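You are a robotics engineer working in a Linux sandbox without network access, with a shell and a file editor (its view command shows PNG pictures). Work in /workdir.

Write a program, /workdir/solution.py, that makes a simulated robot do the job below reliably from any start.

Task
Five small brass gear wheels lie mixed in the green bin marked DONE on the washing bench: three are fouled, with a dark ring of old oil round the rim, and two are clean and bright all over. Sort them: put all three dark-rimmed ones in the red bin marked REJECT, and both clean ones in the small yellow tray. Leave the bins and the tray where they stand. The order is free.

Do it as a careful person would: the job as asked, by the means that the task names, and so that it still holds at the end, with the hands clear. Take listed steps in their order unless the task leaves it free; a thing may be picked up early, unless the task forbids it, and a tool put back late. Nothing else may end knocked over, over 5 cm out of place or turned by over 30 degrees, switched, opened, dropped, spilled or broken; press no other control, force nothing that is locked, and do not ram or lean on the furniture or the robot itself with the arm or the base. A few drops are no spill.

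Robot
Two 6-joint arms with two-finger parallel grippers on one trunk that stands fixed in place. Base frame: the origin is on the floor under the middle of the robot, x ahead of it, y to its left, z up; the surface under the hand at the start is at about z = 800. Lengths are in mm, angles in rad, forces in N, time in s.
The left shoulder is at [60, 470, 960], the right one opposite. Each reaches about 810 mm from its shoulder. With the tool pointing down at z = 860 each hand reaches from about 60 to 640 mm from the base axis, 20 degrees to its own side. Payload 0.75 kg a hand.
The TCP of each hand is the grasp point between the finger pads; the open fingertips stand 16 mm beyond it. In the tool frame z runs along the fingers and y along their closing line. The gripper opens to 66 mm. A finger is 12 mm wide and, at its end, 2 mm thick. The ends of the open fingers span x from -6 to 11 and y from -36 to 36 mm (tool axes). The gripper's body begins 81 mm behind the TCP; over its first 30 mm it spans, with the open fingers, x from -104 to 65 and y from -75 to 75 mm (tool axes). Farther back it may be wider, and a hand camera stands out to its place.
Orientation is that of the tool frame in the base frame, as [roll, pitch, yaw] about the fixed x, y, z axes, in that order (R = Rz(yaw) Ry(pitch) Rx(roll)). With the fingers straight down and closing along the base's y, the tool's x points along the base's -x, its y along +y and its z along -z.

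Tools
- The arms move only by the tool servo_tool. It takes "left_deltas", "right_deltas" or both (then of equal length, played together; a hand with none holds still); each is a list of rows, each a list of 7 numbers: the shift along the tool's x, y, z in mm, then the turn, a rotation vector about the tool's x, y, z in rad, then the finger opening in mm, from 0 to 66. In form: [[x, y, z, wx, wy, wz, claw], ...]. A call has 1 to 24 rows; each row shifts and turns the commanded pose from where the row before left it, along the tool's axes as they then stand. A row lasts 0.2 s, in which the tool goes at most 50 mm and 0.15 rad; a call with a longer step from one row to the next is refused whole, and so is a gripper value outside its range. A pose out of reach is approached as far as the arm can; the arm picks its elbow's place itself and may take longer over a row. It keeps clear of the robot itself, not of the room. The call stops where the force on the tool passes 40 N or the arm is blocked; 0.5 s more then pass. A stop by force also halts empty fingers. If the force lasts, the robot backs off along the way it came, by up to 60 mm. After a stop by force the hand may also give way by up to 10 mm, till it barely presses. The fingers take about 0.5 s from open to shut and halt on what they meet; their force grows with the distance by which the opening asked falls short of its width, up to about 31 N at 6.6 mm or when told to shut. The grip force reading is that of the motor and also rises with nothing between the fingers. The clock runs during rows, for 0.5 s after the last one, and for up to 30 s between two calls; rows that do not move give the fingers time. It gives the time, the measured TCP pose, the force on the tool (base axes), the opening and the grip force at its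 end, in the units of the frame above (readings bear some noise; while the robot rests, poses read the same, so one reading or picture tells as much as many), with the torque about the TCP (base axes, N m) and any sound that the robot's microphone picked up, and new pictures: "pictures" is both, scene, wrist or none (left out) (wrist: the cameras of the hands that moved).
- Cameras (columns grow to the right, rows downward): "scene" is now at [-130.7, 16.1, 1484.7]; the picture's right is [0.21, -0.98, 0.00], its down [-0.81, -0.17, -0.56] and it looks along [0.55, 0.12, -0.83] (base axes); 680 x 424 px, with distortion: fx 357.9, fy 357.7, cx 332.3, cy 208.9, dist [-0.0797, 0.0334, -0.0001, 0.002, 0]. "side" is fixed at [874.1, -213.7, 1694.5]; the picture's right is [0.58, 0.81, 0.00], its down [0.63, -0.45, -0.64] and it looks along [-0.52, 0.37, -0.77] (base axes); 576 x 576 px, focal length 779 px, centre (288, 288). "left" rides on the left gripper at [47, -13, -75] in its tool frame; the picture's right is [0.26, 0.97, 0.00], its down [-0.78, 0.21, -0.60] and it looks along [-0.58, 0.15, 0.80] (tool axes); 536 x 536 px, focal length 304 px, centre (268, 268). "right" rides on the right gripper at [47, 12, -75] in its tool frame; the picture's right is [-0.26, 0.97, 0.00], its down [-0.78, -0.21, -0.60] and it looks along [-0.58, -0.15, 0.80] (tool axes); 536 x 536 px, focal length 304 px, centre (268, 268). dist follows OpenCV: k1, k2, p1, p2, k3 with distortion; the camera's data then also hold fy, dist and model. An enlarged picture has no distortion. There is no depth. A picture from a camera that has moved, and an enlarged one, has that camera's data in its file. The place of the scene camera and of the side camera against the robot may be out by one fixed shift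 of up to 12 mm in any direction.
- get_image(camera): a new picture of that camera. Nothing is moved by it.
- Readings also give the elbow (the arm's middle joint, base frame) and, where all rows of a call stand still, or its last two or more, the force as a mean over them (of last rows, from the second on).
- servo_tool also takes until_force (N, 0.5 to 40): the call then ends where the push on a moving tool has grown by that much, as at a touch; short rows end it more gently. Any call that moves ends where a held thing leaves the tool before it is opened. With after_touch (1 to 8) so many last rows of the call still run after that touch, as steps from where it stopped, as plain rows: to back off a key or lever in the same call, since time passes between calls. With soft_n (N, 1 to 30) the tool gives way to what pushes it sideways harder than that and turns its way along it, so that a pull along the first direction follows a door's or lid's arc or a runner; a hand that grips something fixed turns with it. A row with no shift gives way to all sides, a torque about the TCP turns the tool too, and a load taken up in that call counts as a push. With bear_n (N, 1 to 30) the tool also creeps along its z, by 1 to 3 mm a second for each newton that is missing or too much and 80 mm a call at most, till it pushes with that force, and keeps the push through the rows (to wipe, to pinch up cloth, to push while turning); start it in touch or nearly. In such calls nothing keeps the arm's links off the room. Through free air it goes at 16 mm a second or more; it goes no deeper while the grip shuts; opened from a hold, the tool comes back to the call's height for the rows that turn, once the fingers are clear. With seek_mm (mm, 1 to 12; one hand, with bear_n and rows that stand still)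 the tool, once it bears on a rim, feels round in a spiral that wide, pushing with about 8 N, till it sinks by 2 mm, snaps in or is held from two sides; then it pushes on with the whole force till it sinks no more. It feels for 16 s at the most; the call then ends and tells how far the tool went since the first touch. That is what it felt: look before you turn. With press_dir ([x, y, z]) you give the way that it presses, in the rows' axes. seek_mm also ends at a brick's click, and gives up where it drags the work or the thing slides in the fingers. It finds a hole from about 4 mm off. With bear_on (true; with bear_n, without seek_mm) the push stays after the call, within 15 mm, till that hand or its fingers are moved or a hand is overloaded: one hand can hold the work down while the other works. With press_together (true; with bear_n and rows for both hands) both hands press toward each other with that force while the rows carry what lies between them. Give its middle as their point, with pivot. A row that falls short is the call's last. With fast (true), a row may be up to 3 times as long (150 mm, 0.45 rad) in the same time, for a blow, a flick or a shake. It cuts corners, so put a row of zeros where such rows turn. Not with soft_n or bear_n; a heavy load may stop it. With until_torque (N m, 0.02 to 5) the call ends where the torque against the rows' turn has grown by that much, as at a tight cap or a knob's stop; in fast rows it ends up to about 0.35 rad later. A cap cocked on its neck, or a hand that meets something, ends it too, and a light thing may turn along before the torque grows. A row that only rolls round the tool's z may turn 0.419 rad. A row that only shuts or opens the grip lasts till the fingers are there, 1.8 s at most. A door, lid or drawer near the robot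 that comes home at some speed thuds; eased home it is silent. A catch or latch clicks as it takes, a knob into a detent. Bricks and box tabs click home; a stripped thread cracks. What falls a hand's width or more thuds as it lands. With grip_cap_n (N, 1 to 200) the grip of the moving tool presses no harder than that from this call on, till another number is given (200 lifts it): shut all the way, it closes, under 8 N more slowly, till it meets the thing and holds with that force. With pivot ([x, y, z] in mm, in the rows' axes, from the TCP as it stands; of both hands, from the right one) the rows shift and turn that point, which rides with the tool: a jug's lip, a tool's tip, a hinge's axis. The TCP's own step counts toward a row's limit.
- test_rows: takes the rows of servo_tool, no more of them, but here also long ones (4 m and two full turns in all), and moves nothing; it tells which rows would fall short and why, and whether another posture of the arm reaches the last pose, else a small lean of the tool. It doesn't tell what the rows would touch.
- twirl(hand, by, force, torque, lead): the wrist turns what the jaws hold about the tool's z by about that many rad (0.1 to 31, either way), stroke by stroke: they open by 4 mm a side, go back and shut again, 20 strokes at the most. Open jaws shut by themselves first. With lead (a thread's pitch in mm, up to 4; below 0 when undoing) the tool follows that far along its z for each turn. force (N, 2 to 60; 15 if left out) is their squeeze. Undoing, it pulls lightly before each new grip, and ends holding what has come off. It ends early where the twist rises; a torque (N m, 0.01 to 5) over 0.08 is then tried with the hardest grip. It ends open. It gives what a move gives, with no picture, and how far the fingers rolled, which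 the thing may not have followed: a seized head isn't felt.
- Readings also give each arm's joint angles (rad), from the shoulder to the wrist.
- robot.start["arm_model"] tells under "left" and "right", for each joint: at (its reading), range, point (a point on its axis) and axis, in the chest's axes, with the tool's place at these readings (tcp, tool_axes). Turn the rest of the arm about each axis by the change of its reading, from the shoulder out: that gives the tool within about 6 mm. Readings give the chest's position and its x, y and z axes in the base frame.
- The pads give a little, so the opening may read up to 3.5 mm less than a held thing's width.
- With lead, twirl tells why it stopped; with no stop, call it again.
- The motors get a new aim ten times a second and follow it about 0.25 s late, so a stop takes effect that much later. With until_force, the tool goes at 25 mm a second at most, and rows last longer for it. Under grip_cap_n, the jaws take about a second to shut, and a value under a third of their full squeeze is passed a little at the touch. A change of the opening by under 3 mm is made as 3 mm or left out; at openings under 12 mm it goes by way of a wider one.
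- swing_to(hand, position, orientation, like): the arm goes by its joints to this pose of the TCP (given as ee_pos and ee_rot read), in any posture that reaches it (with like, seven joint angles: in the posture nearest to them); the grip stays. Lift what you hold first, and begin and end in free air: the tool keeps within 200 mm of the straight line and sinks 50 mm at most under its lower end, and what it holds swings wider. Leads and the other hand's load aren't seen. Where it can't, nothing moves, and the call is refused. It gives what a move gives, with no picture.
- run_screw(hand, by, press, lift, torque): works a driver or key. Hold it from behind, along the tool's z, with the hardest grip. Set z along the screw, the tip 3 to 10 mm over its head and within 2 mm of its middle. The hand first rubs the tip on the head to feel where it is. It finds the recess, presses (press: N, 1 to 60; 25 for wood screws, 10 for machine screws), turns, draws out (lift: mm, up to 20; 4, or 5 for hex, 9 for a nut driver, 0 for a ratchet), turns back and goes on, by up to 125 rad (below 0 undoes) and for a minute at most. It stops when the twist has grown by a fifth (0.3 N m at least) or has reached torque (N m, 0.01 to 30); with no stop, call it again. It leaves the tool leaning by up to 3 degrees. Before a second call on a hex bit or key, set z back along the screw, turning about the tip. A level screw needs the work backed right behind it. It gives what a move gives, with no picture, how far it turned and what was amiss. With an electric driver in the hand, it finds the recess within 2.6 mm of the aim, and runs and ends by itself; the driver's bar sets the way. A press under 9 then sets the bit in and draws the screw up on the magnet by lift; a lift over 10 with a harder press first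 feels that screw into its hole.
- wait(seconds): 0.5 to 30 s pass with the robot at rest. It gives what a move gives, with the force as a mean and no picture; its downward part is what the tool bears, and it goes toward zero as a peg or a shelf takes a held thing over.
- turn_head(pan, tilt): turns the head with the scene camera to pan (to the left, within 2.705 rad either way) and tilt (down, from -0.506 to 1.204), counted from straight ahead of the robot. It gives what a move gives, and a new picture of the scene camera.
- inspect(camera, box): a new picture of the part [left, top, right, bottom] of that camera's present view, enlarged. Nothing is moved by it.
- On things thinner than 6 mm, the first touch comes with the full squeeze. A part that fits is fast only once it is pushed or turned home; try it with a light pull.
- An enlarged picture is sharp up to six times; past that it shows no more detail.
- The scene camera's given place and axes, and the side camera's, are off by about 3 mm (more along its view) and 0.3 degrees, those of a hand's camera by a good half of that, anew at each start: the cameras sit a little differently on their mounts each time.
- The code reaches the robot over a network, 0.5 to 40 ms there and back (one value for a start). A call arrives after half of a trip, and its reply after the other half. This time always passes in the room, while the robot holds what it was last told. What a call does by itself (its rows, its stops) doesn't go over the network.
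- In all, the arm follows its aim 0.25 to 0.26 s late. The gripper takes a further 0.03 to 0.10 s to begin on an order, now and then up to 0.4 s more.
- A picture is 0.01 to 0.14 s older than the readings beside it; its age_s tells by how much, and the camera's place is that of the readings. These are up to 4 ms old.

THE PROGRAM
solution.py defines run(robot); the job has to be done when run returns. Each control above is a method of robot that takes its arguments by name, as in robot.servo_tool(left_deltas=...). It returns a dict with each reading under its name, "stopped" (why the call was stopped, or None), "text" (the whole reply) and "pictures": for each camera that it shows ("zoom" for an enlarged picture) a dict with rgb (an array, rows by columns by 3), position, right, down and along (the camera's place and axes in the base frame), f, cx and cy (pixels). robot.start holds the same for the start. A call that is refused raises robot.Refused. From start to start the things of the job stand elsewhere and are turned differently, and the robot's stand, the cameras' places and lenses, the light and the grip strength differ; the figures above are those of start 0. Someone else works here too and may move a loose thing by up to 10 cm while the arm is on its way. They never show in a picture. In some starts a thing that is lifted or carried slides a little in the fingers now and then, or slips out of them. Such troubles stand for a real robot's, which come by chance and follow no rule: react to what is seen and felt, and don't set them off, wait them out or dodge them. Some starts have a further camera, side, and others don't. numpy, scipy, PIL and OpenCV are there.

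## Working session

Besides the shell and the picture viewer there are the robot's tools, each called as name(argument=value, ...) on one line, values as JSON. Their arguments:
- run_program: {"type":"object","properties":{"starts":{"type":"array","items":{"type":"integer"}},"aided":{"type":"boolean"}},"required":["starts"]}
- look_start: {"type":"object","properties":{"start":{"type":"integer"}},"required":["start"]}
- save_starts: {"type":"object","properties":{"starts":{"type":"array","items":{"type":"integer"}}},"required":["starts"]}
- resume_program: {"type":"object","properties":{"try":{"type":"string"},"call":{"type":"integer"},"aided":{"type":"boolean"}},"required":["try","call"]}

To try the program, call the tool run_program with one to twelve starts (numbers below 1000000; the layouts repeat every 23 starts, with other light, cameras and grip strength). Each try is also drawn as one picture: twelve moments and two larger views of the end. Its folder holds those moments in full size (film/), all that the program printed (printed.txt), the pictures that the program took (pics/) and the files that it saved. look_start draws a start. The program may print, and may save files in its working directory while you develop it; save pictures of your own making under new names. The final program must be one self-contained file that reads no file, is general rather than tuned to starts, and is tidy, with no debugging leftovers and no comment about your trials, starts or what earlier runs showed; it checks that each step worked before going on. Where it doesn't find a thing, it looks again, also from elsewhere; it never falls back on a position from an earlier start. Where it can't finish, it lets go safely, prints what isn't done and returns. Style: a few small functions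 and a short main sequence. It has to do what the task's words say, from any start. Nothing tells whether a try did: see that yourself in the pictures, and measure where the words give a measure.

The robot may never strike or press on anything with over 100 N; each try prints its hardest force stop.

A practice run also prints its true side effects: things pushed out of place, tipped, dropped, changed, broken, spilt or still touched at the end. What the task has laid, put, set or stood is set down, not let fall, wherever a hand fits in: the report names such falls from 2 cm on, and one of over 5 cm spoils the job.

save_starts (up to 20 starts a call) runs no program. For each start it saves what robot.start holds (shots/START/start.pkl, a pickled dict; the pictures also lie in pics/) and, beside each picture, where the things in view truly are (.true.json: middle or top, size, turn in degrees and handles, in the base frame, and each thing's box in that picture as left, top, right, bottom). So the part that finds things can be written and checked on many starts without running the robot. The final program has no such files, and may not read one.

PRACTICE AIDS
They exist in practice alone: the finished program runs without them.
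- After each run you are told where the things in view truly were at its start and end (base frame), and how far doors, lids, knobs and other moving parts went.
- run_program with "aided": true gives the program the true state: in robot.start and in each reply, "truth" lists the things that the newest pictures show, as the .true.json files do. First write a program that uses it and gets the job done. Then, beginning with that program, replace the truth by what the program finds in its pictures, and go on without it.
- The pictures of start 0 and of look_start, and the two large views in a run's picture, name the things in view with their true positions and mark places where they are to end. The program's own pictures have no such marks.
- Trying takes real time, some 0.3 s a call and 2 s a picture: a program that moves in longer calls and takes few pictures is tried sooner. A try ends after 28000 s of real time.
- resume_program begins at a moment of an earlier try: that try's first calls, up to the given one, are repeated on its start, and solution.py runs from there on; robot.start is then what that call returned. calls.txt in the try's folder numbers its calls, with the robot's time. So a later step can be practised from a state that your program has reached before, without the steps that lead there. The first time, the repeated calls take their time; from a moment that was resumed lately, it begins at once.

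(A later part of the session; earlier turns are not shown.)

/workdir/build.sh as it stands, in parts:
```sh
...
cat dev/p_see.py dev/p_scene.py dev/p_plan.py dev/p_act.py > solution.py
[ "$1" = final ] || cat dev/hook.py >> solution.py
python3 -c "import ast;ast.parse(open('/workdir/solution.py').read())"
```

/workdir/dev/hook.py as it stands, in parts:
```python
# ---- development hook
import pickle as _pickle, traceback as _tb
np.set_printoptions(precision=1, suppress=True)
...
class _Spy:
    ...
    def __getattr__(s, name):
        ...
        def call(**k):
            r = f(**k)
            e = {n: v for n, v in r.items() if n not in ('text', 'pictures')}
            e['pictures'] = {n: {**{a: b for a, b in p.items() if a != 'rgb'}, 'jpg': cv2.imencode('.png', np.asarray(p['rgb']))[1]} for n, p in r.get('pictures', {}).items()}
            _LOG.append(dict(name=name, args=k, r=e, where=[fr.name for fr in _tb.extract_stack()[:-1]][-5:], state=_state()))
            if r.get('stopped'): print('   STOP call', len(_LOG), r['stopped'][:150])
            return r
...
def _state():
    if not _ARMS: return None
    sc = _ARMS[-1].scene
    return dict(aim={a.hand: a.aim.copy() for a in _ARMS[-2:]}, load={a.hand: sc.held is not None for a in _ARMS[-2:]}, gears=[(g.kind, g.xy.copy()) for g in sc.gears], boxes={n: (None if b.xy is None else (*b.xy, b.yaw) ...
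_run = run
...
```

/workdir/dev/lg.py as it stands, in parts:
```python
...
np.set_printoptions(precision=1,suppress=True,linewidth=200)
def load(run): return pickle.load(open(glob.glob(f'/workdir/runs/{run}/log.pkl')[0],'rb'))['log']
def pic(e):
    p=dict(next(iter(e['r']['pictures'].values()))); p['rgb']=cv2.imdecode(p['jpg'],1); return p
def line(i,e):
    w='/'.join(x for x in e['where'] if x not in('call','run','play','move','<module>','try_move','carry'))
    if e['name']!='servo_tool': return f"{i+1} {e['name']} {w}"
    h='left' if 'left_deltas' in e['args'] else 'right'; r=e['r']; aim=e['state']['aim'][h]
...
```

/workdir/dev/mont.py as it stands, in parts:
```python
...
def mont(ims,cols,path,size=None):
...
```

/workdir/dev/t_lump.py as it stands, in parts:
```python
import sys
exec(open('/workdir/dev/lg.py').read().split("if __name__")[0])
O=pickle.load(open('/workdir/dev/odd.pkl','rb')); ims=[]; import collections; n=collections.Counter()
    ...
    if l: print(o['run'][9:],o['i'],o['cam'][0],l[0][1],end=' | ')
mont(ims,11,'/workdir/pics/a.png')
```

```bash
cd /workdir; python3 - <<'E'
s=open('dev/hook.py').read()
s=s.replace("""            r = f(**k)
""","""            r = f(**k)
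            st = _state()
            if name == 'servo_tool' and st: st['aim'][next(n for n in k if n.endswith('_deltas'))[:-7]] = _sys._getframe(1).f_locals['poses'][-1].copy()
""").replace("state=_state()))","state=st))").replace("import pickle as _pickle,","import sys as _sys, pickle as _pickle,").replace("gears=[(g.kind, g.xy.copy())","gears=[(g.kind, g.xy.copy(), g.shows)")
open('dev/hook.py','w').write(s)
s=open('dev/lg.py').read()
s=s.replace("""def load(run): return pickle.load(open(glob.glob(f'/workdir/runs/{run}/log.pkl')[0],'rb'))['log']""","""def load(run):
    L=pickle.load(open(glob.glob(f'/workdir/runs/{run}/log.pkl')[0],'rb'))['log']
    if run.startswith('012'):
        for a,b in zip(L,L[1:]):
            if a['name']=='servo_tool': a['state']['aim']=b['state']['aim']
    return L""")
open('dev/lg.py','w').write(s)
E
cat > dev/miss.py <<'E'
# every closing of the fingers: width, true gear state, offset of the gear from the fingertips
import sys
exec(open('/workdir/dev/lg.py').read().split("if __name__")[0])
W=[]
for run in sorted(glob.glob('/workdir/runs/'+sys.argv[1])):
    run=run.split('/')[-1]; L=load(run); G=None
    for i,e in enumerate(L):
        for t in e['r'].get('truth',[]):
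            if t['name']=='parts bin' and t['size'][0]>190: G=t
        if e['where'][-4:-1]==['pick_up','set_opening','play']:
            h='left' if 'left_deltas' in e['args'] else 'right'
            if e['args'][h+'_deltas'][0][6]>10: continue
            w=e['r'][h+'_gripper_width']; r=L[i-1]['r']; R=Rotation.from_euler('xyz',r[h+'_ee_rot']).as_matrix(); tip=r[h+'_ee_pos']+10*R[:,2]
            T=[t for t in r.get('truth',[]) if 'pinion' in t['name'] and 'centre' in t]
            if not T: continue
            t=min(T,key=lambda t:np.linalg.norm(t['centre']-tip))
            if 32.5<w<36 and t.get('tilt',0) in(0,180): W.append((t['name'][0],w)); continue
            d=(t['centre']-tip)@R; a=e['state']['aim'][h]
            print(run[4:],i+1,h[0],'w',w,t['name'][:4],'tilt',t.get('tilt'),'yaw',t.get('yaw'),'in green',(np.array(t['centre'][:2])-G['centre'][:2]),'off(tool)',d.round(),'pose',np.degrees(a[3:]).round())
for k in 'ob':
    w=[x for n,x in W if n==k]; print(k,len(w),np.percentile(w,[0,5,50,95,100]))
E
python3 dev/miss.py '01*'
```

```text
Traceback (most recent call last):
  File "/workdir/dev/miss.py", line 21, in <module>
    w=[x for n,x in W if n==k]; print(k,len(w),np.percentile(w,[0,5,50,95,100]))
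                                               ~~~~~~~~~~~~~^^^^^^^^^^^^^^^^^^^
IndexError: index -1 is out of bounds for axis 0 with size 0
```

```bash
cd /workdir; sed -i "s/if e\['where'\]\[-4:-1\]==\['pick_up','set_opening','play'\]:/if 'pick_up' in e['where'] and 'set_opening' in e['where']:/" dev/miss.py; python3 dev/miss.py '01*' | sed 's/^start//'
```

```text
Traceback (most recent call last):
  File "/workdir/dev/miss.py", line 13, in <module>
    w=e['r'][h+'_gripper_width']; r=L[i-1]['r']; R=Rotation.from_euler('xyz',r[h+'_ee_rot']).as_matrix(); tip=r[h+'_ee_pos']+10*R[:,2]
                                                                             ~^^^^^^^^^^^^^
KeyError: 'left_ee_rot'
```

```bash
cd /workdir; sed -i "s/r=L\[i-1\]\['r'\]; R=/r=L[i-2]['r']; R=/" dev/miss.py; python3 dev/miss.py '01*' | sed 's/^start//'
```

```text
10 70 r w 36.3 bras tilt 0 yaw 90.0 in green [-50. -30.] off(tool) [ 8. -1.  2.] pose [  5.   1. -81.]
3 162 l w 32.0 bras tilt 0 yaw 90.0 in green [50. 30.] off(tool) [-1. -8.  1.] pose [11. 11. 56.]
46 299 l w 6.1 oily tilt 0 yaw 98.0 in green [-33.  68.] off(tool) [-11.  -3.   4.] pose [ 5. 23. 76.]
50 110 r w 5.7 oily tilt 90 yaw 177.0 in green [-5. 56.] off(tool) [-23. -48.  -8.] pose [ 0.  0. 81.]
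58 207 l w 8.4 oily tilt 180 yaw -124.0 in green [-40.  70.] off(tool) [-12.   3.  16.] pose [  0.  21. 107.]
43 178 l w 12.2 bras tilt 0 yaw 90.0 in green [50. 30.] off(tool) [-8. -2.  6.] pose [23. 16. 39.]
43 197 l w 6.3 bras tilt 0 yaw 17.0 in green [80. 55.] off(tool) [-8. -6. 13.] pose [26. 26. 50.]
43 216 l w 5.2 bras tilt 0 yaw 17.0 in green [83. 63.] off(tool) [-8. -5. 14.] pose [25. 28. 55.]
44 58 r w 31.3 bras tilt 0 yaw 88.0 in green [-27. -72.] off(tool) [-13.  11.   2.] pose [  1. -15. -86.]
44 98 r w 36.0 bras tilt 0 yaw 72.0 in green [-31. -17.] off(tool) [-2. -7.  1.] pose [-2. -6. 31.]
44 268 r w 5.8 bras tilt 180 yaw -89.0 in green [ 43. -71.] off(tool) [-14.   5.   8.] pose [  5. -19. -86.]
46 218 l w 38.5 bras tilt 180 yaw 120.0 in green [-93. -75.] off(tool) [ 1.  6. -3.] pose [ 1.  1. -2.]
48 353 l w 33.9 oily tilt 90 yaw 180.0 in green [-8. 88.] off(tool) [-8.  1. -6.] pose [-2. 19. 89.]
50 83 r w 33.0 bras tilt 90 yaw -117.0 in green [-37. -56.] off(tool) [  1.   1. -10.] pose [ -0.  -4. -88.]
55 137 l w 15.4 oily tilt 90 yaw 165.0 in green [-104.   31.] off(tool) [ 12. -10.  -8.] pose [-9.  5.  2.]
55 205 l w 39.2 oily tilt 180 yaw -60.0 in green [-19.  79.] off(tool) [ 4. -6.  1.] pose [-4. -2.  2.]
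55 240 l w 5.5 oily tilt 154 yaw -61.0 in green [-19.  76.] off(tool) [-15.  17.  -0.] pose [   4.   -3. -175.]
55 258 l w 6.6 bras tilt 0 yaw 90.0 in green [ 65. -27.] off(tool) [ 56. -47. -12.] pose [14. 15. 57.]
57 123 l w 42.0 oily tilt 180 yaw -84.0 in green [-41.  77.] off(tool) [ 5. -8.  2.] pose [-4. -5. 13.]
57 140 l w 39.2 oily tilt 180 yaw -90.0 in green [-43.  77.] off(tool) [ 3. -8.  1.] pose [-4. -3. -5.]
57 158 l w 7.3 oily tilt 180 yaw -91.0 in green [-43.  80.] off(tool) [-17.  16.   3.] pose [   4.   -2. -178.]
57 176 l w 39.5 oily tilt 180 yaw -70.0 in green [-55.  78.] off(tool) [ 9.  0. -2.] pose [24. -3. -2.]
57 201 l w 7.3 oily tilt 180 yaw -72.0 in green [46. 78.] off(tool) [-22.  15.   1.] pose [   6.   -3. -180.]
57 234 l w 10.1 oily tilt 168 yaw -65.0 in green [39. 77.] off(tool) [-9. 12.  4.] pose [   4.   -2. -183.]
57 268 l w 10.8 oily tilt 180 yaw -150.0 in green [-5. 80.] off(tool) [-22.  13.   6.] pose [   3.   -3. -176.]
57 362 l w 38.5 oily tilt 180 yaw -152.0 in green [-9. 77.] off(tool) [ 4. -9.  1.] pose [ 0.  1. -2.]
58 111 l w 35.2 oily tilt 90 yaw -16.0 in green [-24.  52.] off(tool) [ -3.   0. -10.] pose [-0.  8. 91.]
58 212 l w 34.8 oily tilt 90 yaw -15.0 in green [-23.  72.] off(tool) [-6. -1. -7.] pose [-0. 20. 90.]
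o 137 [32.6 34.  34.6 35.5 35.7]
b 75 [33.9 33.9 34.6 35.4 35.5]
```

```bash
cd /workdir; python3 dev/lg.py 012_start43 167 178 | cut -c1-150;python3 dev/lg.py 012_start43 190 197 | cut -c1-150; python3 dev/lg.py 012_start44 260 268 | cut -c1-150; python3 - <<'E'
import sys
exec(open('/workdir/dev/lg.py').read().split("if __name__")[0])
ims=[]
for run,c in (('012_start43',177),('012_start43',196),('012_start43',215),('012_start44',267),('012_start44',57),('011_start46',298),('011_start58',206),('012_start43',151)):
    L=load(run); i=c-1
    while not L[i]['r']['pictures']: i+=1
    im=pic(L[i])['rgb']; im=cv2.resize(im,None,fx=.68,fy=.68,interpolation=cv2.INTER_AREA); cv2.putText(im,run[9:]+':%d'%(i+1),(3,16),0,0.6,(255,0,255),2); ims.append(im)
mont(ims,4,'/workdir/pics/a.png')
E
```

```text
167 r take_turn/park/travel n15 aim[ 230. -600. 1050.] [0. 0. 0.] s369 err[-3.  7. -4.] F[ -7.   6. -10.] 14 w65.9
168 l pick_up/hover/travel n16 aim[508.  94. 958.] [31. 16. 39.] s565 err[-86. -38.   4.] F[-11.  23.  -3.] 26 w51.1
169 get_image pick_up/hover/look/look_at_gears/picture
170 l pick_up/hover/travel n3 aim[494.  89. 958.] [27. 13. 39.] s565 err[-70. -32.  -6.] F[-7. 11. -6.] 14 w51.1
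171 l pick_up n7 aim[494.  89. 854.] [23. 17. 39.] s568 err[-15.  -6.   5.] F[-17.  21.   0.] 27 w51.1
172 get_image pick_up/look/look_at_gears/picture
173 l pick_up/lower n1 aim[498.  86. 854.] [23. 17. 39.] s574 err[-14.  -7.   5.] F[-19.  24.  -2.] 31 w51.1
174 l pick_up/lower n4 aim[497.  87. 809.] [23. 17. 39.] s568 err[-1. -3. 10.] F[ 3. -5.  6.] 9 w51.1
175 l pick_up/lower n1 aim[498.  94. 805.] [23. 17. 39.] s563 err[-2. -6.  8.] F[ 12. -22.   9.] 26 w51.1
176 l pick_up/lower n1 aim[499.  96. 807.] [23. 17. 39.] s562 err[-3. -9.  5.] F[ 14. -25.   6.] 29 w50.3
177 get_image pick_up/picture
178 l pick_up/set_opening n3 aim[499.  94. 812.] [23. 16. 39.] s563 err[0. 0. 0.] F[-10.  13.  -1.] 16 w12.2 STOP
    stopped in row 3 (left hand): the held thing left the tool; the commanded pose is now the measured one
190 get_image pick_up/look/look_at_gears/picture
191 l pick_up n3 aim[522. 113. 833.] [26. 26. 50.] s583 err[-4. -7. 10.] F[ 4. -6.  5.] 9 w50.7
192 get_image pick_up/look/look_at_gears/picture
193 l pick_up/lower n1 aim[516. 111. 833.] [26. 26. 50.] s581 err[-0. -4.  7.] F[ 6. -8.  4.] 11 w50.7
194 l pick_up/lower n3 aim[514. 110. 811.] [26. 26. 50.] s579 err[ 1. -3. 10.] F[ 4. -6.  6.] 9 w50.7
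195 l pick_up/lower n1 aim[521. 116. 806.] [26. 26. 50.] s578 err[ 1. -4. 11.] F[ 4. -6.  6.] 9 w50.7
196 get_image pick_up/picture
197 l pick_up/set_opening n3 aim[521. 116. 806.] [26. 26. 50.] s578 err[ 0. -3.  9.] F[-7.  6.  4.] 10 w6.3
260 r pick_up/hover/travel n1 aim[ 439. -151.  958.] [  9. -16. -86.] s565 err[-22.  37.   0.] F[-15. -20.  -5.] 25 w51.0
261 r pick_up n7 aim[ 439. -151.  854.] [  5. -19. -86.] s544 err[-7. 14.  5.] F[2. 5. 5.] 8 w51.0
262 get_image pick_up/look/look_at_gears/picture
263 r pick_up n3 aim[ 439. -151.  833.] [  5. -19. -86.] s536 err[-5.  7.  4.] F[2. 4. 5.] 7 w51.0
264 get_image pick_up/look/look_at_gears/picture
265 r pick_up/lower n1 aim[ 443. -155.  833.] [  5. -19. -86.] s536 err[-6.  6.  1.] F[3. 5. 4.] 7 w51.0
266 r pick_up/lower n3 aim[ 444. -154.  809.] [  5. -19. -86.] s533 err[-3.  4.  5.] F[1. 4. 5.] 7 w51.0
267 get_image pick_up/picture
268 r pick_up/set_opening n3 aim[ 444. -154.  809.] [  5. -19. -86.] s533 err[-4.  4.  4.] F[-3. -1.  3.] 5 w5.8
```

View /workdir/pics/a.png

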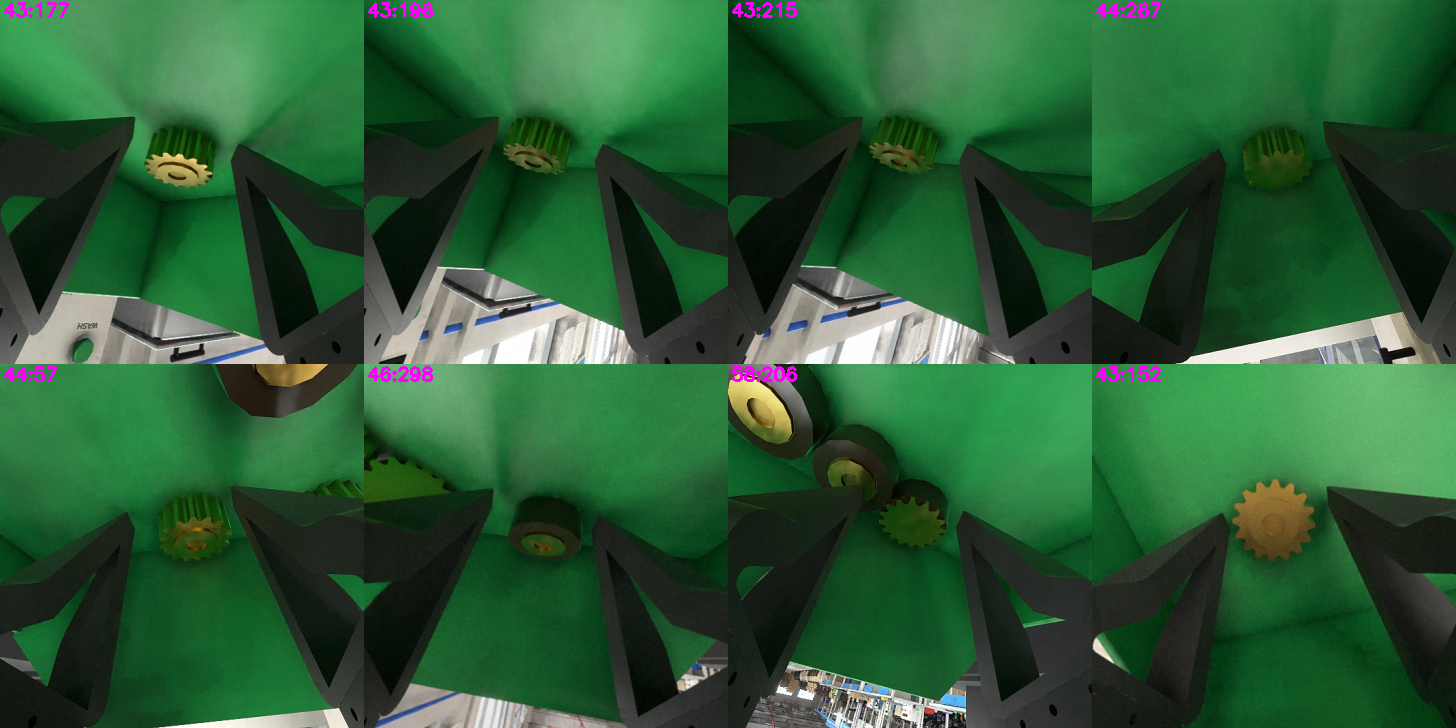

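```bash
cd /workdir && ls dev && wc -l dev/p_*.py && cat build.sh && cat dev/p_see.py
```

```text
acc.py
base.py
boxfit.py
bx.py
col.py
collect.py
drop.py
e1.py
e2.py
e3.py
est.py
ev.py
fr.py
handerr.py
hook.py
hov.py
kin.py
lag.py
land.py
lg.py
lowfail.py
lump.py
miss.py
mont.py
odd.pkl
odd.py
odd2.py
p_act.py
p_plan.py
p_scene.py
p_see.py
pnp.py
show.py
slip.py
slips.py
t_box.py
t_crop.py
t_det.py
t_fit.py
t_fit2.py
t_g.py
t_gap.py
t_gear.py
t_hold.py
t_hub.py
t_lump.py
t_lump2.py
t_map.py
t_path.py
t_plan.py
t_rows.py
t_shape.py
t_teeth.py
t_tray.py
t_why.py
tr.py
tray.py
  381 dev/p_act.py
  177 dev/p_plan.py
  100 dev/p_scene.py
  291 dev/p_see.py
  949 total
#!/bin/sh
cd /workdir
cat dev/p_see.py dev/p_scene.py dev/p_plan.py dev/p_act.py > solution.py
[ "$1" = final ] || cat dev/hook.py >> solution.py
python3 -c "import ast;ast.parse(open('/workdir/solution.py').read())"
"""Sorts five brass gears out of the green bin: fouled ones to the red bin, clean ones to the yellow tray."""
from contextlib import suppress
from dataclasses import dataclass
from itertools import permutations, product

import cv2
import numpy as np
from scipy.optimize import linear_sum_assignment
from scipy.spatial.transform import Rotation

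BENCH_Z = 800.0
GEAR_RADIUS, HUB_RADIUS, GEAR_HEIGHT, TEETH = 17.5, 11.0, 16.0, 16
GEAR_TOP_Z = BENCH_Z + 19.0
HOME = {"fouled": "red", "clean": "yellow"}
COUNT = {"fouled": 3, "clean": 2}


class Trouble(Exception):
    """A step didn't work out."""


def spin(angle):
    return np.array([[np.cos(angle), -np.sin(angle)], [np.sin(angle), np.cos(angle)]])


# ---------------------------------------------------------------- the things on the bench

@dataclass(eq=False)
class Gear:
    """From above, a gear shows a "ring" or "teeth", or is a mere "lump" if it doesn't lie flat.

    A fouled gear that lies upside down shows teeth like a clean one, but no hub.
    """
    kind: str
    xy: np.ndarray
    shows: str = "lump"
    hub: bool = False
    failures: int = 0


@dataclass(eq=False)
class Box:
    """An open bin or tray; its front wall, at the local -y end, may be lower than the others."""
    colour: str
    width: float
    length: float
    height: float
    front: float
    wall: float
    xy: np.ndarray = None
    yaw: float = 0.0

    def local(self, xy):
        return (xy - self.xy) @ spin(self.yaw)

    def world(self, xy):
        return xy @ spin(self.yaw).T + self.xy

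    def holds(self, xy, margin=0.0):
        return np.all(np.abs(self.local(xy)) < np.array([self.width, self.length]) / 2 - margin, axis=-1)

    def slots(self):
        """Places for a gear, in the box's own axes, that leave room for the others."""
        if self.width == self.length:
            return np.array([spin(turn) @ (22, 0) for turn in np.radians(np.arange(0, 360, 15))])
        return np.array([(x, y) for x in range(-30, 31, 10) for y in (-50, 0, 50)])

    def corners(self):
        end, slope = self.length / 2, self.height - self.front
        side = [(end, 0), (end, self.height), (slope - end, self.height), (-end, self.front), (-end, 0)]
        return np.array([(s * self.width / 2, y, BENCH_Z + z) for s in (-1, 1) for y, z in side])

    def clearance(self, points):
        """How far each point stays beside or above the nearest wall."""
        x, y = np.moveaxis(self.local(points[..., :2]), -1, 0)
        z = points[..., 2] - BENCH_Z
        across, along = np.abs(x) - self.width / 2, np.abs(y) - self.length / 2
        side_top = np.minimum(self.height, self.front + np.maximum(y + self.length / 2, 0))
        end_top = np.where(y > 0, self.height, self.front)
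        sides = np.maximum(np.maximum(np.abs(across) - self.wall, along), z - side_top)
        ends = np.maximum(np.maximum(np.abs(along) - self.wall, across), z - end_top)
        return np.minimum(sides, ends)


# ---------------------------------------------------------------- seeing

def project(picture, points):
    """Pixel coordinates of points in the base frame; far outside the picture for those behind the camera."""
    offset = points - picture["position"]
    depth = np.maximum(offset @ picture["along"], 1e-3)
    x, y = (np.clip(offset @ picture[axis] / depth, -2, 2) for axis in ("right", "down"))
    k1, k2, p1, p2, k3 = picture.get("dist", np.zeros(5))
    r2 = np.minimum(x * x + y * y, 2.5)
    gain = 1 + r2 * (k1 + r2 * (k2 + r2 * k3))
    u = x * gain + 2 * p1 * x * y + p2 * (r2 + 2 * x * x)
    v = y * gain + p1 * (r2 + 2 * y * y) + 2 * p2 * x * y
    return np.stack([picture["cx"] + picture["f"] * u, picture["cy"] + picture.get("fy", picture["f"]) * v], -1)


def greenness(rgb):
    """Green over blue for green pixels, else 0: the green bin has more of it than the green bench."""
    red, green, blue = np.moveaxis(rgb, -1, 0)
    return np.where((green > 1.5 * red) & (green > 1.1 * blue) & (green > 0.12), green / (blue + 0.01), 0)


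class TopView:
    """A picture laid out on the level plane of the gear tops: columns run along x, rows along y."""

    def __init__(self, picture, centre, half_size, step):
        self.eye, self.step = np.asarray(picture["position"]), step
        self.origin = np.asarray(centre, float) - half_size
        columns, rows = (2 * np.broadcast_to(half_size, 2) / step).astype(int) + 1
        x, y = np.meshgrid(self.origin[0] + step * np.arange(columns), self.origin[1] + step * np.arange(rows))
        uv = (project(picture, np.stack([x, y, np.full_like(x, GEAR_TOP_Z)], -1)) - 0.5).astype(np.float32)
        source = cv2.GaussianBlur(picture["rgb"].astype(np.float32) / 255, (0, 0), 0.7)
        self.rgb = cv2.remap(source, uv[..., 0], uv[..., 1], cv2.INTER_LINEAR)
        self.hue, self.saturation, self.value = cv2.split(cv2.cvtColor(self.rgb, cv2.COLOR_RGB2HSV))
        greens = greenness(source[::4, ::4])
        self.bench_green = np.percentile(greens[greens > 0], 35) if greens.any() else 1.3

    def cells(self, points):
        """Where points above or below the plane appear in this view."""
        scale = (GEAR_TOP_Z - self.eye[2]) / np.minimum(points[:, 2:] - self.eye[2], -10)
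        return (self.eye[:2] + (points[:, :2] - self.eye[:2]) * scale - self.origin) / self.step

    def colour_mask(self, colour):
        hue, saturation, lit = self.hue, self.saturation, self.value > 0.12
        if colour == "red":
            return lit & ((hue < 16) | (hue > 335)) & (saturation > 0.35)
        if colour == "yellow":
            return lit & (hue > 30) & (hue < 64) & (saturation > 0.45)
        return greenness(self.rgb) > 1.17 * min(self.bench_green, 1.55)


def fit_box(view, box, near=None):
    """Lays the box's outline over its colour: turned any way `near` a point, or else close to its known place.

    Returns (x, y, yaw), the part of the outline seen in that colour, and the part of what is seen that disagrees.
    Dark grey and unseen places count neither way, since the robot may be hiding the box there.
    """
    mask = view.colour_mask(box.colour)
    hidden = (view.value < 0.12) | ((view.saturation < 0.3) & (view.value < 0.45))
    neutral = (view.saturation < 0.3) | ((view.hue > 30) & (view.hue < 100))
    weight = np.select([mask, hidden, neutral], [1, 0, -0.15], -1).astype(np.float32)
    corners = box.corners()
    guess, hold = (np.r_[box.xy, box.yaw], (8, 8, 50000)) if near is None else (np.r_[near, 0], (0.05, 0.05, 0))

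    def outline(pose):
        points = np.c_[corners[:, :2] @ spin(pose[2]).T + pose[:2], corners[:, 2]]
        return cv2.convexHull((view.cells(points) * 16).astype(np.int32))

    def inside(pose):
        return cv2.fillConvexPoly(np.zeros(mask.shape, np.uint8), outline(pose), 1, shift=4)

    def score(pose):
        return float(np.vdot(weight, inside(pose))) * view.step ** 2 - (pose - guess) ** 2 @ hold

    def climb(pose):
        best, stride = score(pose), 12.0
        moves = np.array([(x, y, a / 90) for x in (-1, 0, 1) for y in (-1, 0, 1) for a in (-1, 0, 1)])
        while stride > 0.7:
            scores = [score(pose + stride * move) for move in moves]
            if max(scores) > best:
                pose, best = pose + stride * moves[np.argmax(scores)], max(scores)
            else:
                stride /= 2
        return pose

    seeds = [guess]
    if near is not None:
        shifts, turns = range(-50, 51, 25), np.radians(range(0, 90 if box.width == box.length else 360, 30))
        seeds = [max((guess + (x, y, turn) for x in shifts for y in shifts), key=score) for turn in turns]
    pose = max(map(climb, sorted(seeds, key=score)[-6:]), key=score)
    covered = inside(pose) > 0
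    around = cv2.dilate(covered.astype(np.uint8), np.ones((int(60 / view.step),) * 2)) > 0
    right = (mask & covered).sum()
    wrong = (covered & (weight == -1)).sum() + (mask & around & ~covered).sum()
    return pose, right / max(cv2.contourArea(outline(pose)) / 256, 1), wrong / max(right + wrong, 1)


def find_box(picture, box):
    """Searches the whole bench in one picture; returns what fit_box gives for the best patch of the box's colour."""
    view = TopView(picture, (460, 0), np.array([300, 760]), 4.0)
    mask = cv2.morphologyEx(view.colour_mask(box.colour).astype(np.uint8), cv2.MORPH_OPEN, np.ones((3, 3)))
    _, _, stats, centres = cv2.connectedComponentsWithStats(mask)
    fits = [(None, 0, 1)]
    for i in 1 + np.argsort(-stats[1:, cv2.CC_STAT_AREA])[:3]:
        if stats[i, cv2.CC_STAT_AREA] * view.step ** 2 > 0.2 * box.width * box.length:
            centre = view.origin + centres[i] * view.step
            fits.append(fit_box(TopView(picture, centre, box.length + 40, 2.0), box, centre))
    return max(fits, key=lambda fit: fit[1] - 2 * fit[2])


def ring_mean(view, image, inner, outer):
    """The mean of an image over a ring round every point."""
    axis = view.step * np.arange(-int(outer / view.step) - 1, int(outer / view.step) + 2)
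    radius = np.hypot(*np.meshgrid(axis, axis))
    ring = np.clip(np.minimum(radius - inner if inner else 9, outer - radius) / view.step + 0.5, 0, 1)
    return cv2.filter2D(image.astype(np.float32), -1, ring / ring.sum())


def colours_round(view, centres, radii):
    """The colours at 96 angles round each centre, each a mean over the radii."""
    angles = np.linspace(0, 2 * np.pi, 96, endpoint=False)
    points = centres[:, None, None] + np.multiply.outer(radii, np.c_[np.cos(angles), np.sin(angles)])
    cells = ((points - view.origin) / view.step).astype(np.float32).reshape(-1, 96, 2)
    return cv2.remap(view.rgb, cells, None, cv2.INTER_LINEAR).reshape(len(centres), len(radii), 96, 3).mean(1)


def has_teeth(view, xy):
    centres = xy + 0.75 * np.array([(x, y) for x in range(-5, 6) for y in range(-5, 6)])
    waves = np.fft.rfft(np.sqrt(colours_round(view, centres, (14.5, 15.5, 16.5, 17.5))), axis=1) / 96
    power = (np.abs(waves) ** 2).sum(-1)
    others = power[:, TEETH + np.array([-5, -4, -3, -2, 2, 3, 4, 5])].mean(1)
    return np.max(power[:, TEETH] / (others + 1e-5)) > 5


def has_hub(view, xy):
    shade = np.log(view.rgb.sum(-1) + 0.1)
    detail = cv2.GaussianBlur(shade, (0, 0), 0.7 / view.step) - cv2.GaussianBlur(shade, (0, 0), 1.5 / view.step)
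    column, row = np.round((xy - view.origin) / view.step).astype(int)
    return ring_mean(view, detail ** 2, 0, 7)[row, column] > 0.012 ** 2


def has_dark_ring(view, xy):
    hub, ring = (colours_round(view, xy[None], radii)[0, :, 0] for radii in ((6, 7, 8), (13.5, 14.5, 15.5)))
    return np.mean(hub > 1.25 * ring + 0.03) > 0.85


def brassiness(view):
    """1 where the view has the colour of brass and is about the brightest thing nearby, 0 elsewhere."""
    red, green, blue = cv2.split(view.rgb)
    light = np.minimum(red, green)
    coloured = ((light - blue > 0.1 * view.value + 0.02) | (light > 0.9)) & (green > 0.5 * red)
    shine = light + np.maximum(light - blue, 0)
    disc = cv2.getStructuringElement(cv2.MORPH_ELLIPSE, (int(16 / view.step) | 1,) * 2)
    brightest = cv2.dilate(cv2.GaussianBlur(shine, (0, 0), 1.5 / view.step), disc)
    return coloured * np.clip((shine / (brightest + 0.02) - 0.55) / 0.15, 0, 1)


def paleness(view):
    """How much paler a gear-sized disc is than the yellow round it: so brass shows in the yellow tray."""
    yellowish = (view.hue > 25) & (view.hue < 64) & (view.value > 0.12)
    inner, disc = (ring_mean(view, image, 0, 15) for image in (view.saturation * yellowish, yellowish))
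    outer, ring = (ring_mean(view, image, 18, 23) for image in (view.saturation * yellowish, yellowish))
    return (outer / (ring + 0.01) - inner / (disc + 0.01)) * (disc > 0.9) * (ring > 0.4)


def find_lumps(view, gears):
    """Gear-sized patches beside the given gears that are dark or mirror the floor, with glints of brass."""
    hue, saturation, value = view.hue, view.saturation, view.value
    floor_hue = min(np.percentile(np.r_[hue[(hue > 90) & (hue < 180) & (saturation > 0.3)], 140], 25), 140)
    mirror = (hue > 25) & (hue < floor_hue - 17) & (saturation > 0.25)
    dark = (value < 0.08) | (value < 0.6) & (saturation < np.where((hue > 90) & (hue < 200), 0.25, 0.4))
    mask = cv2.morphologyEx((mirror | dark).astype(np.uint8), cv2.MORPH_CLOSE, np.ones((5, 5)))
    for gear in gears:
        top, foot = view.cells(np.array([(*gear.xy, GEAR_TOP_Z - depth) for depth in (0, GEAR_HEIGHT)])).astype(int)
        cv2.line(mask, top.tolist(), foot.tolist(), 0, int((2 * GEAR_RADIUS + 4) / view.step))
    mask = cv2.morphologyEx(mask, cv2.MORPH_OPEN, np.ones((9, 9)))
    floor = ring_mean(view, (saturation > 0.3) & ~mirror & ~dark, 30, 36)
    glints = ring_mean(view, (hue > 25) & (hue < 75) & (saturation > 0.35) & (value > 0.2), 0, 22)
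    _, labels, stats, centres = cv2.connectedComponentsWithStats(mask)
    cut_off = {0, *labels[[0, -1]].flat, *labels[:, [0, -1]].flat}
    lumps = []
    for i, ((*_, width, height, area), centre) in enumerate(zip(stats * view.step, centres)):
        cell = int(centre[1]), int(centre[0])
        if i not in cut_off and 350 < area * view.step < 1700 and 25 < max(width, height) < 62:
            if floor[cell] > 0.7 and glints[cell] > 0.005:
                kind = "fouled" if dark[labels == i].mean() > 0.12 else "clean"
                lumps.append(Gear(kind, view.origin + view.step * centre))
    return lumps


def find_gears(picture, centre, half_size):
    """A fouled gear is a brass hub in a dark ring; a clean one is brass right out to its teeth."""
    view = TopView(picture, centre, half_size + 25, 0.75)
    brass = brassiness(view)
    dark = (view.saturation < 0.45) & (brass < 0.5) & ((view.hue < 90) | (view.saturation < 0.25)) | (view.value < 0.1)
    hub = ring_mean(view, brass, 0, HUB_RADIUS) - ring_mean(view, brass, HUB_RADIUS, 15)
    face = ring_mean(view, brass, 0, 16) - ring_mean(view, brass, 17, 22)
    gears = []
    for kind, response, confirms in (("fouled", hub * (ring_mean(view, dark, 13, 16) > 0.5), has_dark_ring),
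                                     ("clean", face * (ring_mean(view, brass, 11.5, 14.5) > 0.75), has_teeth),
                                     ("clean", 6 * paleness(view), has_teeth)):
        while response.max() > 0.55:
            row, column = np.unravel_index(response.argmax(), response.shape)
            xy = view.origin + view.step * np.array([column, row])
            if all(np.linalg.norm(xy - gear.xy) > 25 for gear in gears) and confirms(view, xy):
                gears.append(Gear(kind, xy, "teeth" if kind == "clean" else "ring", has_hub(view, xy)))
            cv2.circle(response, (int(column), int(row)), int(12 / view.step), 0, -1)
    return gears + find_lumps(view, gears)
```

```bash
cd /workdir && cat dev/p_scene.py
```

```text
# ---------------------------------------------------------------- what is known of the scene

class Scene:
    """Where the boxes and the gears are, in the terms of the arms' own readings."""

    def __init__(self):
        self.boxes = {"green": Box("green", 200, 260, 90, 45, 4), "red": Box("red", 140, 200, 70, 35, 4),
                      "yellow": Box("yellow", 110, 110, 40, 40, 3)}
        self.gears, self.held = [], None
        self.offset, self.trust = np.zeros(2), 0.0  # from the scene camera's places to the arms'
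        self.landmarks = []  # the gears as the scene camera last saw them
        self.back = 480.0  # cabinets stand behind the green bin: the gripper's body keeps before this x
        self.mishaps = []  # the poses that were being tried when something went wrong

    def found_boxes(self):
        return [box for box in self.boxes.values() if box.xy is not None]

    def box_at(self, xy):
        return next((box for box in self.found_boxes() if box.holds(xy)), None)

    def floor_at(self, xy):
        return BENCH_Z + sum(box.wall * box.holds(xy) for box in self.found_boxes())

    def unsorted(self):
        return [gear for gear in self.gears if self.box_at(gear.xy) is not self.boxes[HOME[gear.kind]]]

    def complete(self):
        return len(self.found_boxes()) == len(self.boxes) and len(self.gears) == sum(COUNT.values())

    def put_box(self, box, pose):
        """Sets a box's place; the gears in it go along."""
        if box.xy is not None:
            period = np.pi / 2 if box.width == box.length else np.pi
            turn = (pose[2] - box.yaw + period / 2) % period - period / 2
            for gear in self.gears:
                if box.holds(gear.xy):
                    gear.xy = pose[:2] + spin(turn) @ (gear.xy - box.xy)
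        elif box.colour == "green":
            self.back = pose[0] + box.length / 2 - 14
        box.xy, box.yaw = pose[:2], pose[2]

    def align(self, seen, weight):
        """Keeps the offset at the weighted mean of how the hand cameras and the scene camera differ on the gears."""
        pairs = product(seen, self.landmarks)
        shifts = np.reshape([new.xy - old.xy for new, old in pairs if new.shows == old.shows != "lump"], (-1, 2))
        shifts = shifts[np.linalg.norm(shifts, axis=1) < (22 if self.trust else 36)]
        if len(shifts):
            agree = np.linalg.norm(shifts[:, None] - shifts, axis=-1) < 10
            common = agree[np.argmax(agree.sum(1) - np.linalg.norm(shifts, axis=1) / 40)]
            self.trust += weight
            by = shifts[common].mean(0) * weight / self.trust
            self.offset, self.back = self.offset + by, self.back + by[0]
            for thing in [*self.found_boxes(), *self.gears, *self.landmarks]:
                thing.xy = thing.xy + by

    def note(self, seen, guess=False):
        """Takes each gear seen for a known one nearby, or for one still missing, and returns these.

        A lump counts as a missing gear only as a `guess`.
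        """
        def mismatch(new, old):
            far = 25 if old.xy is None else np.linalg.norm(new.xy - old.xy)
            if new.shows == "lump":
                fits, far = old.shows == "lump" and far < 40 and guess == (old.xy is None), far + 100
            else:
                fits = new.shows == old.shows or old.shows == "lump" and (new.shows, old.kind) != ("ring", "clean")
            return far ** 0.5 + (new.kind != old.kind) * (4 if new.hub else 1) if fits else 100

        kinds = [gear.kind for gear in [*self.gears, self.held] if gear]
        known = self.gears + [Gear(kind, None) for kind in COUNT for _ in range(COUNT[kind] - kinds.count(kind))]
        cost = np.reshape([[mismatch(new, old) for old in known] for new in seen], (len(seen), len(known)))
        pairs = [(seen[i], known[j]) for i, j in zip(*linear_sum_assignment(cost)) if cost[i, j] < 100]
        for new, old in pairs:
            old.xy, old.shows = new.xy, new.shows
        self.gears = [gear for gear in known if gear.xy is not None]
        return [old for _, old in pairs]

    def guess(self, seen):
        """Takes the lump that was seen most often, and tried least, for a missing gear."""
        def near(places, lump):
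            return sum(np.linalg.norm(place[:2] - lump.xy) < 28 for place in places)

        lumps = [lump for lump in seen if lump.shows == "lump" and not near([gear.xy for gear in self.gears], lump)]
        lumps.sort(key=lambda lump: 3 * near(self.mishaps, lump) - near([other.xy for other in seen], lump))
        self.note(lumps[:1], guess=True)

    def clearance(self, points, but=None):
        """How far each point stays from the walls and the gears; a gear may be passed more closely than a wall."""
        room = np.full(points.shape[:-1], 50.0)
        for box in self.found_boxes():
            near = box.holds(points[..., :2], -40) & (points[..., 2] < BENCH_Z + box.height + 20)
            room[near] = np.minimum(room[near], box.clearance(points[near]))
        low = points[..., 2] < GEAR_TOP_Z + 15
        for gear in self.gears:
            if gear is not but:
                beside = np.linalg.norm(points[low][:, :2] - gear.xy, axis=-1) - GEAR_RADIUS
                room[low] = np.minimum(room[low], 3 + np.maximum(beside, points[low][:, 2] - GEAR_TOP_Z))
        return room
```

```bash
cd /workdir && cat dev/p_plan.py
```

```text
# ---------------------------------------------------------------- the shape and the reach of an arm
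# A pose is [x, y, z, lean toward +x, lean toward +y, turn about the vertical] of the point between the fingertips.
# Above AIM_Z, its x and y tell where the tool points at that height: so the hand comes and goes along its own axis.

SHOULDER = {"left": np.array([60.0, 470.0, 960.0]), "right": np.array([60.0, -470.0, 960.0])}
LINK, WRIST_TO_TIPS, TCP_TO_TIPS = 303.0, 210.0, 10.0
MAX_STRETCH, AIM_Z = 590.0, GEAR_TOP_Z + 7
GRASP_OPENING, RELEASE_OPENING = 51.0, 42.0


def tool_axes(pose):
    lean_x, lean_y, turn = np.reshape(pose, (-1, 6))[:, 3:].T
    leaned, turned = map(Rotation.from_rotvec, (np.c_[lean_y, -lean_x, 0 * turn], np.outer(turn, (0, 0, 1))))
    return ((leaned * turned).as_matrix() * (-1, 1, -1)).reshape(*np.shape(pose)[:-1], 3, 3)


def tips(pose):
    z = tool_axes(pose)[..., 2]
    return pose[..., :3] + np.maximum(pose[..., 2:3] - AIM_Z, 0) * z / z[..., 2:] * (1, 1, 0)


def block(near, far):
    """Points along the edges of a block between two rectangles (x from, x to, y from, y to, z) in the tool frame."""
    near, far = (np.take(rectangle, [(0, 2, 4), (1, 2, 4), (1, 3, 4), (0, 3, 4)]) - (0, 0, TCP_TO_TIPS)
                 for rectangle in (near, far))
    edges = [*zip(near, np.roll(near, 1, 0)), *zip(near, far)]
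    return np.vstack([np.linspace(a, b, int(np.linalg.norm(a - b) / 12) + 2) for a, b in edges])


def fingers(opening):
    half = opening / 2
    tip, middle, root = (-6, 6, half, half + 2, 16), (-28, 28, half, half + 28, -50), (-22, 22, half, half + 28, -79)
    finger = np.vstack([block(tip, middle), block(middle, root)])
    return np.vstack([finger, finger * (1, -1, 1)])


BODY_PARTS = (((-21, 21, -76, 76), -79, -110), ((41, 65, -22, 22), -75, -97),
              ((-115, -62, -22, 22), -88, -137), ((-42, 35, -35, 35), -100, -230))
BODY = np.vstack([block((*rectangle, near), (*rectangle, far)) for rectangle, near, far in BODY_PARTS])
BODY_TRACK = np.vstack([block((*rectangle, near), (*rectangle, -160)) for rectangle, near, _ in BODY_PARTS[:3]])


def placed(points, pose):
    return points @ np.swapaxes(tool_axes(pose), -1, -2) + tips(pose)[..., None, :]


def posture(hand, pose):
    """How far the wrist is from the shoulder, how far it is bent and how far it is rolled."""
    x, y, z = np.moveaxis(tool_axes(pose), -1, 0)
    wrist = tips(pose) - WRIST_TO_TIPS * z - SHOULDER[hand]
    stretch, bearing = np.linalg.norm(wrist, axis=-1), np.arctan2(wrist[..., 1], wrist[..., 0])
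    slope = np.arcsin(wrist[..., 2] / stretch) - np.arccos(np.minimum(stretch / (2 * LINK), 1))
    forearm = np.stack([np.cos(slope) * np.cos(bearing), np.cos(slope) * np.sin(bearing), np.sin(slope)], -1)
    hinge = np.cross(forearm, z)
    return stretch, np.arccos((forearm * z).sum(-1)), np.arctan2((hinge * x).sum(-1), (hinge * y).sum(-1))


def bearing(hand, xy):
    return np.arctan2(xy[..., 1] - SHOULDER[hand][1], xy[..., 0] - SHOULDER[hand][0])


def eased(hand, pose, back, reach):
    """The pose, leaned outward as far as the reach needs and, above the boxes, kept away from the cabinets."""
    pose, height = pose.copy(), max(pose[2] - AIM_Z, 0)
    most, way = reach - np.interp(height, (30, 130), (0, 25)), bearing(hand, pose[:2])
    pose[5] = np.clip(pose[5], way - 2.8, way + 2.8)
    for _ in range(5):
        pose[3:5] += spin(way)[:, 0] * max(posture(hand, pose)[0] - most, 0) / (WRIST_TO_TIPS + height)
    pose[0] -= max(placed(BODY, pose)[:, 0].max() - back, 0) * np.clip((pose[2] - 870) / 50, 0, 1)
    return pose


# ---------------------------------------------------------------- choosing the moves

TOO_TIGHT, HOPELESS = 110.0, 300.0  # costs: about 2 and 10 mm less room than the hand needs


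def tightness(room):
    return (np.maximum(18 - room, 0) / 4) ** 2 + 20 * np.maximum(2 - room, 0)


def best_pose(scene, hand, spots, gear=None, like=None, extra=lambda poses: 0):
    """The cost and the pose of the best way to have the fingers round `gear`, or to set a gear down near a spot.

    It tries many poses, then ever finer changes of the best. `like` is a pose to stay close to.
    """
    opening, most_lift = (GRASP_OPENING, 3) if gear else (RELEASE_OPENING, 12)
    wander = 2.5 if len(spots) > 1 and not gear else 0
    low_parts = np.vstack([fingers(opening), BODY_TRACK])
    sway = np.maximum(-60 - low_parts[:, 2], 0).clip(max=25) / 6  # the body lies farther from where it is read
    limits = np.array([np.inf, np.inf, most_lift, 0.65, 0.11 if gear else 0.2, 2.7])

    def rate(trials):
        x, y, lift, pitch, roll, turn = trials.T
        turn = turn + bearing(hand, trials)
        z = scene.floor_at(trials[:, :2]) + 8 + np.abs(lift) + 5 * np.abs(pitch) + opening / 2 * np.abs(roll)
        lean = (pitch + 1j * roll) * np.exp(1j * turn)
        poses = np.c_[x, y, z, lean.real, lean.imag, turn]
        stretch, bend, twist = posture(hand, poses)
        reached = (stretch < MAX_STRETCH - 2) & (bend > 0.45) & (bend < 1.95) & (np.abs(twist) < 2.75)
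        usable = np.flatnonzero(reached)[:1200]
        cost = (pitch / np.where(pitch > 0, 0.35, 0.2)) ** 2 + (roll / 0.08) ** 2 + (4 * lift / most_lift) ** 2
        cost += (np.maximum(stretch - 550, 0) / 17) ** 2 + 0.1 * twist ** 2 + extra(poses)
        unlike = [(((poses - mishap) / (25, 25, 50, 0.4, 0.4, 0.4)) ** 2).sum(-1) for mishap in scene.mishaps]
        cost += 12 * np.tanh(sum(np.exp(-distance) for distance in unlike) / 3)
        if like is not None:
            cost += np.abs(turn - like[5])
        trials, poses, cost = trials[usable], poses[usable], cost[usable]
        cost += tightness((scene.clearance(placed(low_parts, poses), gear) - sway).min(-1))
        cost += tightness(scene.back + 10 - placed(BODY, poses)[..., 0].max(-1))
        cost += 0 if gear else tightness(scene.clearance(poses[:, :3] * (1, 1, 0)) - GEAR_RADIUS)
        best = np.argsort(cost)[:25]
        return trials[best], poses[best], cost[best]

    random = np.random.default_rng(0)
    trials = np.c_[random.choice(spots, 12000), random.uniform(-1, 1, (12000, 4)) * limits[2:]]
    for scale in (1.0, 0.8, 0.6, 0.4, 0.25, 0):
        trials, poses, cost = rate(trials)
        if not len(trials):
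            return np.inf, None
        changes = random.normal(size=(12, *trials.shape)) * scale * (wander, wander, most_lift / 3, 0.08, 0.04, 0.15)
        trials = np.clip(np.vstack([trials, *(trials + changes)]), -limits, limits)
    return cost[0], poses[0]


def tool_lean(pose):
    return tool_axes(pose)[..., 2, :2]


def best_release(scene, hand, spots, grasp, like):
    """As best_pose; the gear should come down about as level as it was taken."""
    return best_pose(scene, hand, spots, None, like,
                     lambda poses: (np.linalg.norm(tool_lean(poses) - tool_lean(grasp), axis=-1) / 0.3) ** 3)


def relay_spot(scene, gear):
    """The cost and the place of the best spot for the gear, in the green bin or by it, that both hands can reach."""
    def farness(points):
        distances = np.array([np.linalg.norm(points[..., :2] - at[:2], axis=-1) for at in SHOULDER.values()])
        return ((np.maximum(distances - 590, 0) / 30) ** 2).sum(0)

    def exposure(points):
        """A gear that slips near the bench's front edge may go over it."""
        return (np.maximum(scene.back - 150 - points[..., 0], 0) / 30) ** 2 * ~green.holds(points[..., :2])

    green, red, yellow = scene.boxes.values()
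    spots = np.array([(x, y) for x in np.arange(scene.back - 212, scene.back - 70, 12) for y in range(-156, 157, 12)])
    free = scene.clearance(np.c_[spots, np.zeros(len(spots))], gear) > GEAR_RADIUS + 12
    spots = spots[free & (farness(spots) < 12) & ~red.holds(spots) & ~yellow.holds(spots)]
    options = [(np.inf, None)]
    for hand, some in product(SHOULDER, filter(len, (spots[green.holds(spots)], spots[~green.holds(spots)]))):
        _, pose = best_pose(scene, hand, some, gear, extra=lambda poses: farness(poses) + exposure(poses))
        if pose is not None:
            cost = sum(best_pose(scene, either, [pose[:2]], gear)[0] for either in SHOULDER)
            options.append((cost + exposure(pose), pose[:2]))
    return min(options, key=lambda option: option[0])


def next_move(scene):
    """The easiest move as (hand, gear, box, spots in the box's axes).

    A gear goes to its box or, where one hand can't do that well, to a spot from which the other hand takes it on.
    """
    gears, green = scene.unsorted(), scene.boxes["green"]
    homes = {gear.kind: scene.boxes[HOME[gear.kind]] for gear in gears}
    grasp = {(hand, gear): best_pose(scene, hand, [gear.xy], gear)[0] for hand, gear in product(SHOULDER, gears)}
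    release = {(hand, kind): best_pose(scene, hand, homes[kind].world(homes[kind].slots()))[0]
               for hand, kind in product(SHOULDER, homes)}
    moves = [(cost + release[hand, gear.kind], hand, gear, homes[gear.kind], homes[gear.kind].slots())
             for (hand, gear), cost in grasp.items()]
    for gear in gears if min(move[0] for move in moves) > 15 else []:
        detour, spot = relay_spot(scene, gear)
        moves += [(grasp[hand, gear] + detour + 8 + release[other, gear.kind], hand, gear, green, green.local([spot]))
                  for hand, other in permutations(SHOULDER) if spot is not None]
    return min(moves, key=lambda move: move[0] + 10 * move[2].failures)[1:]
```

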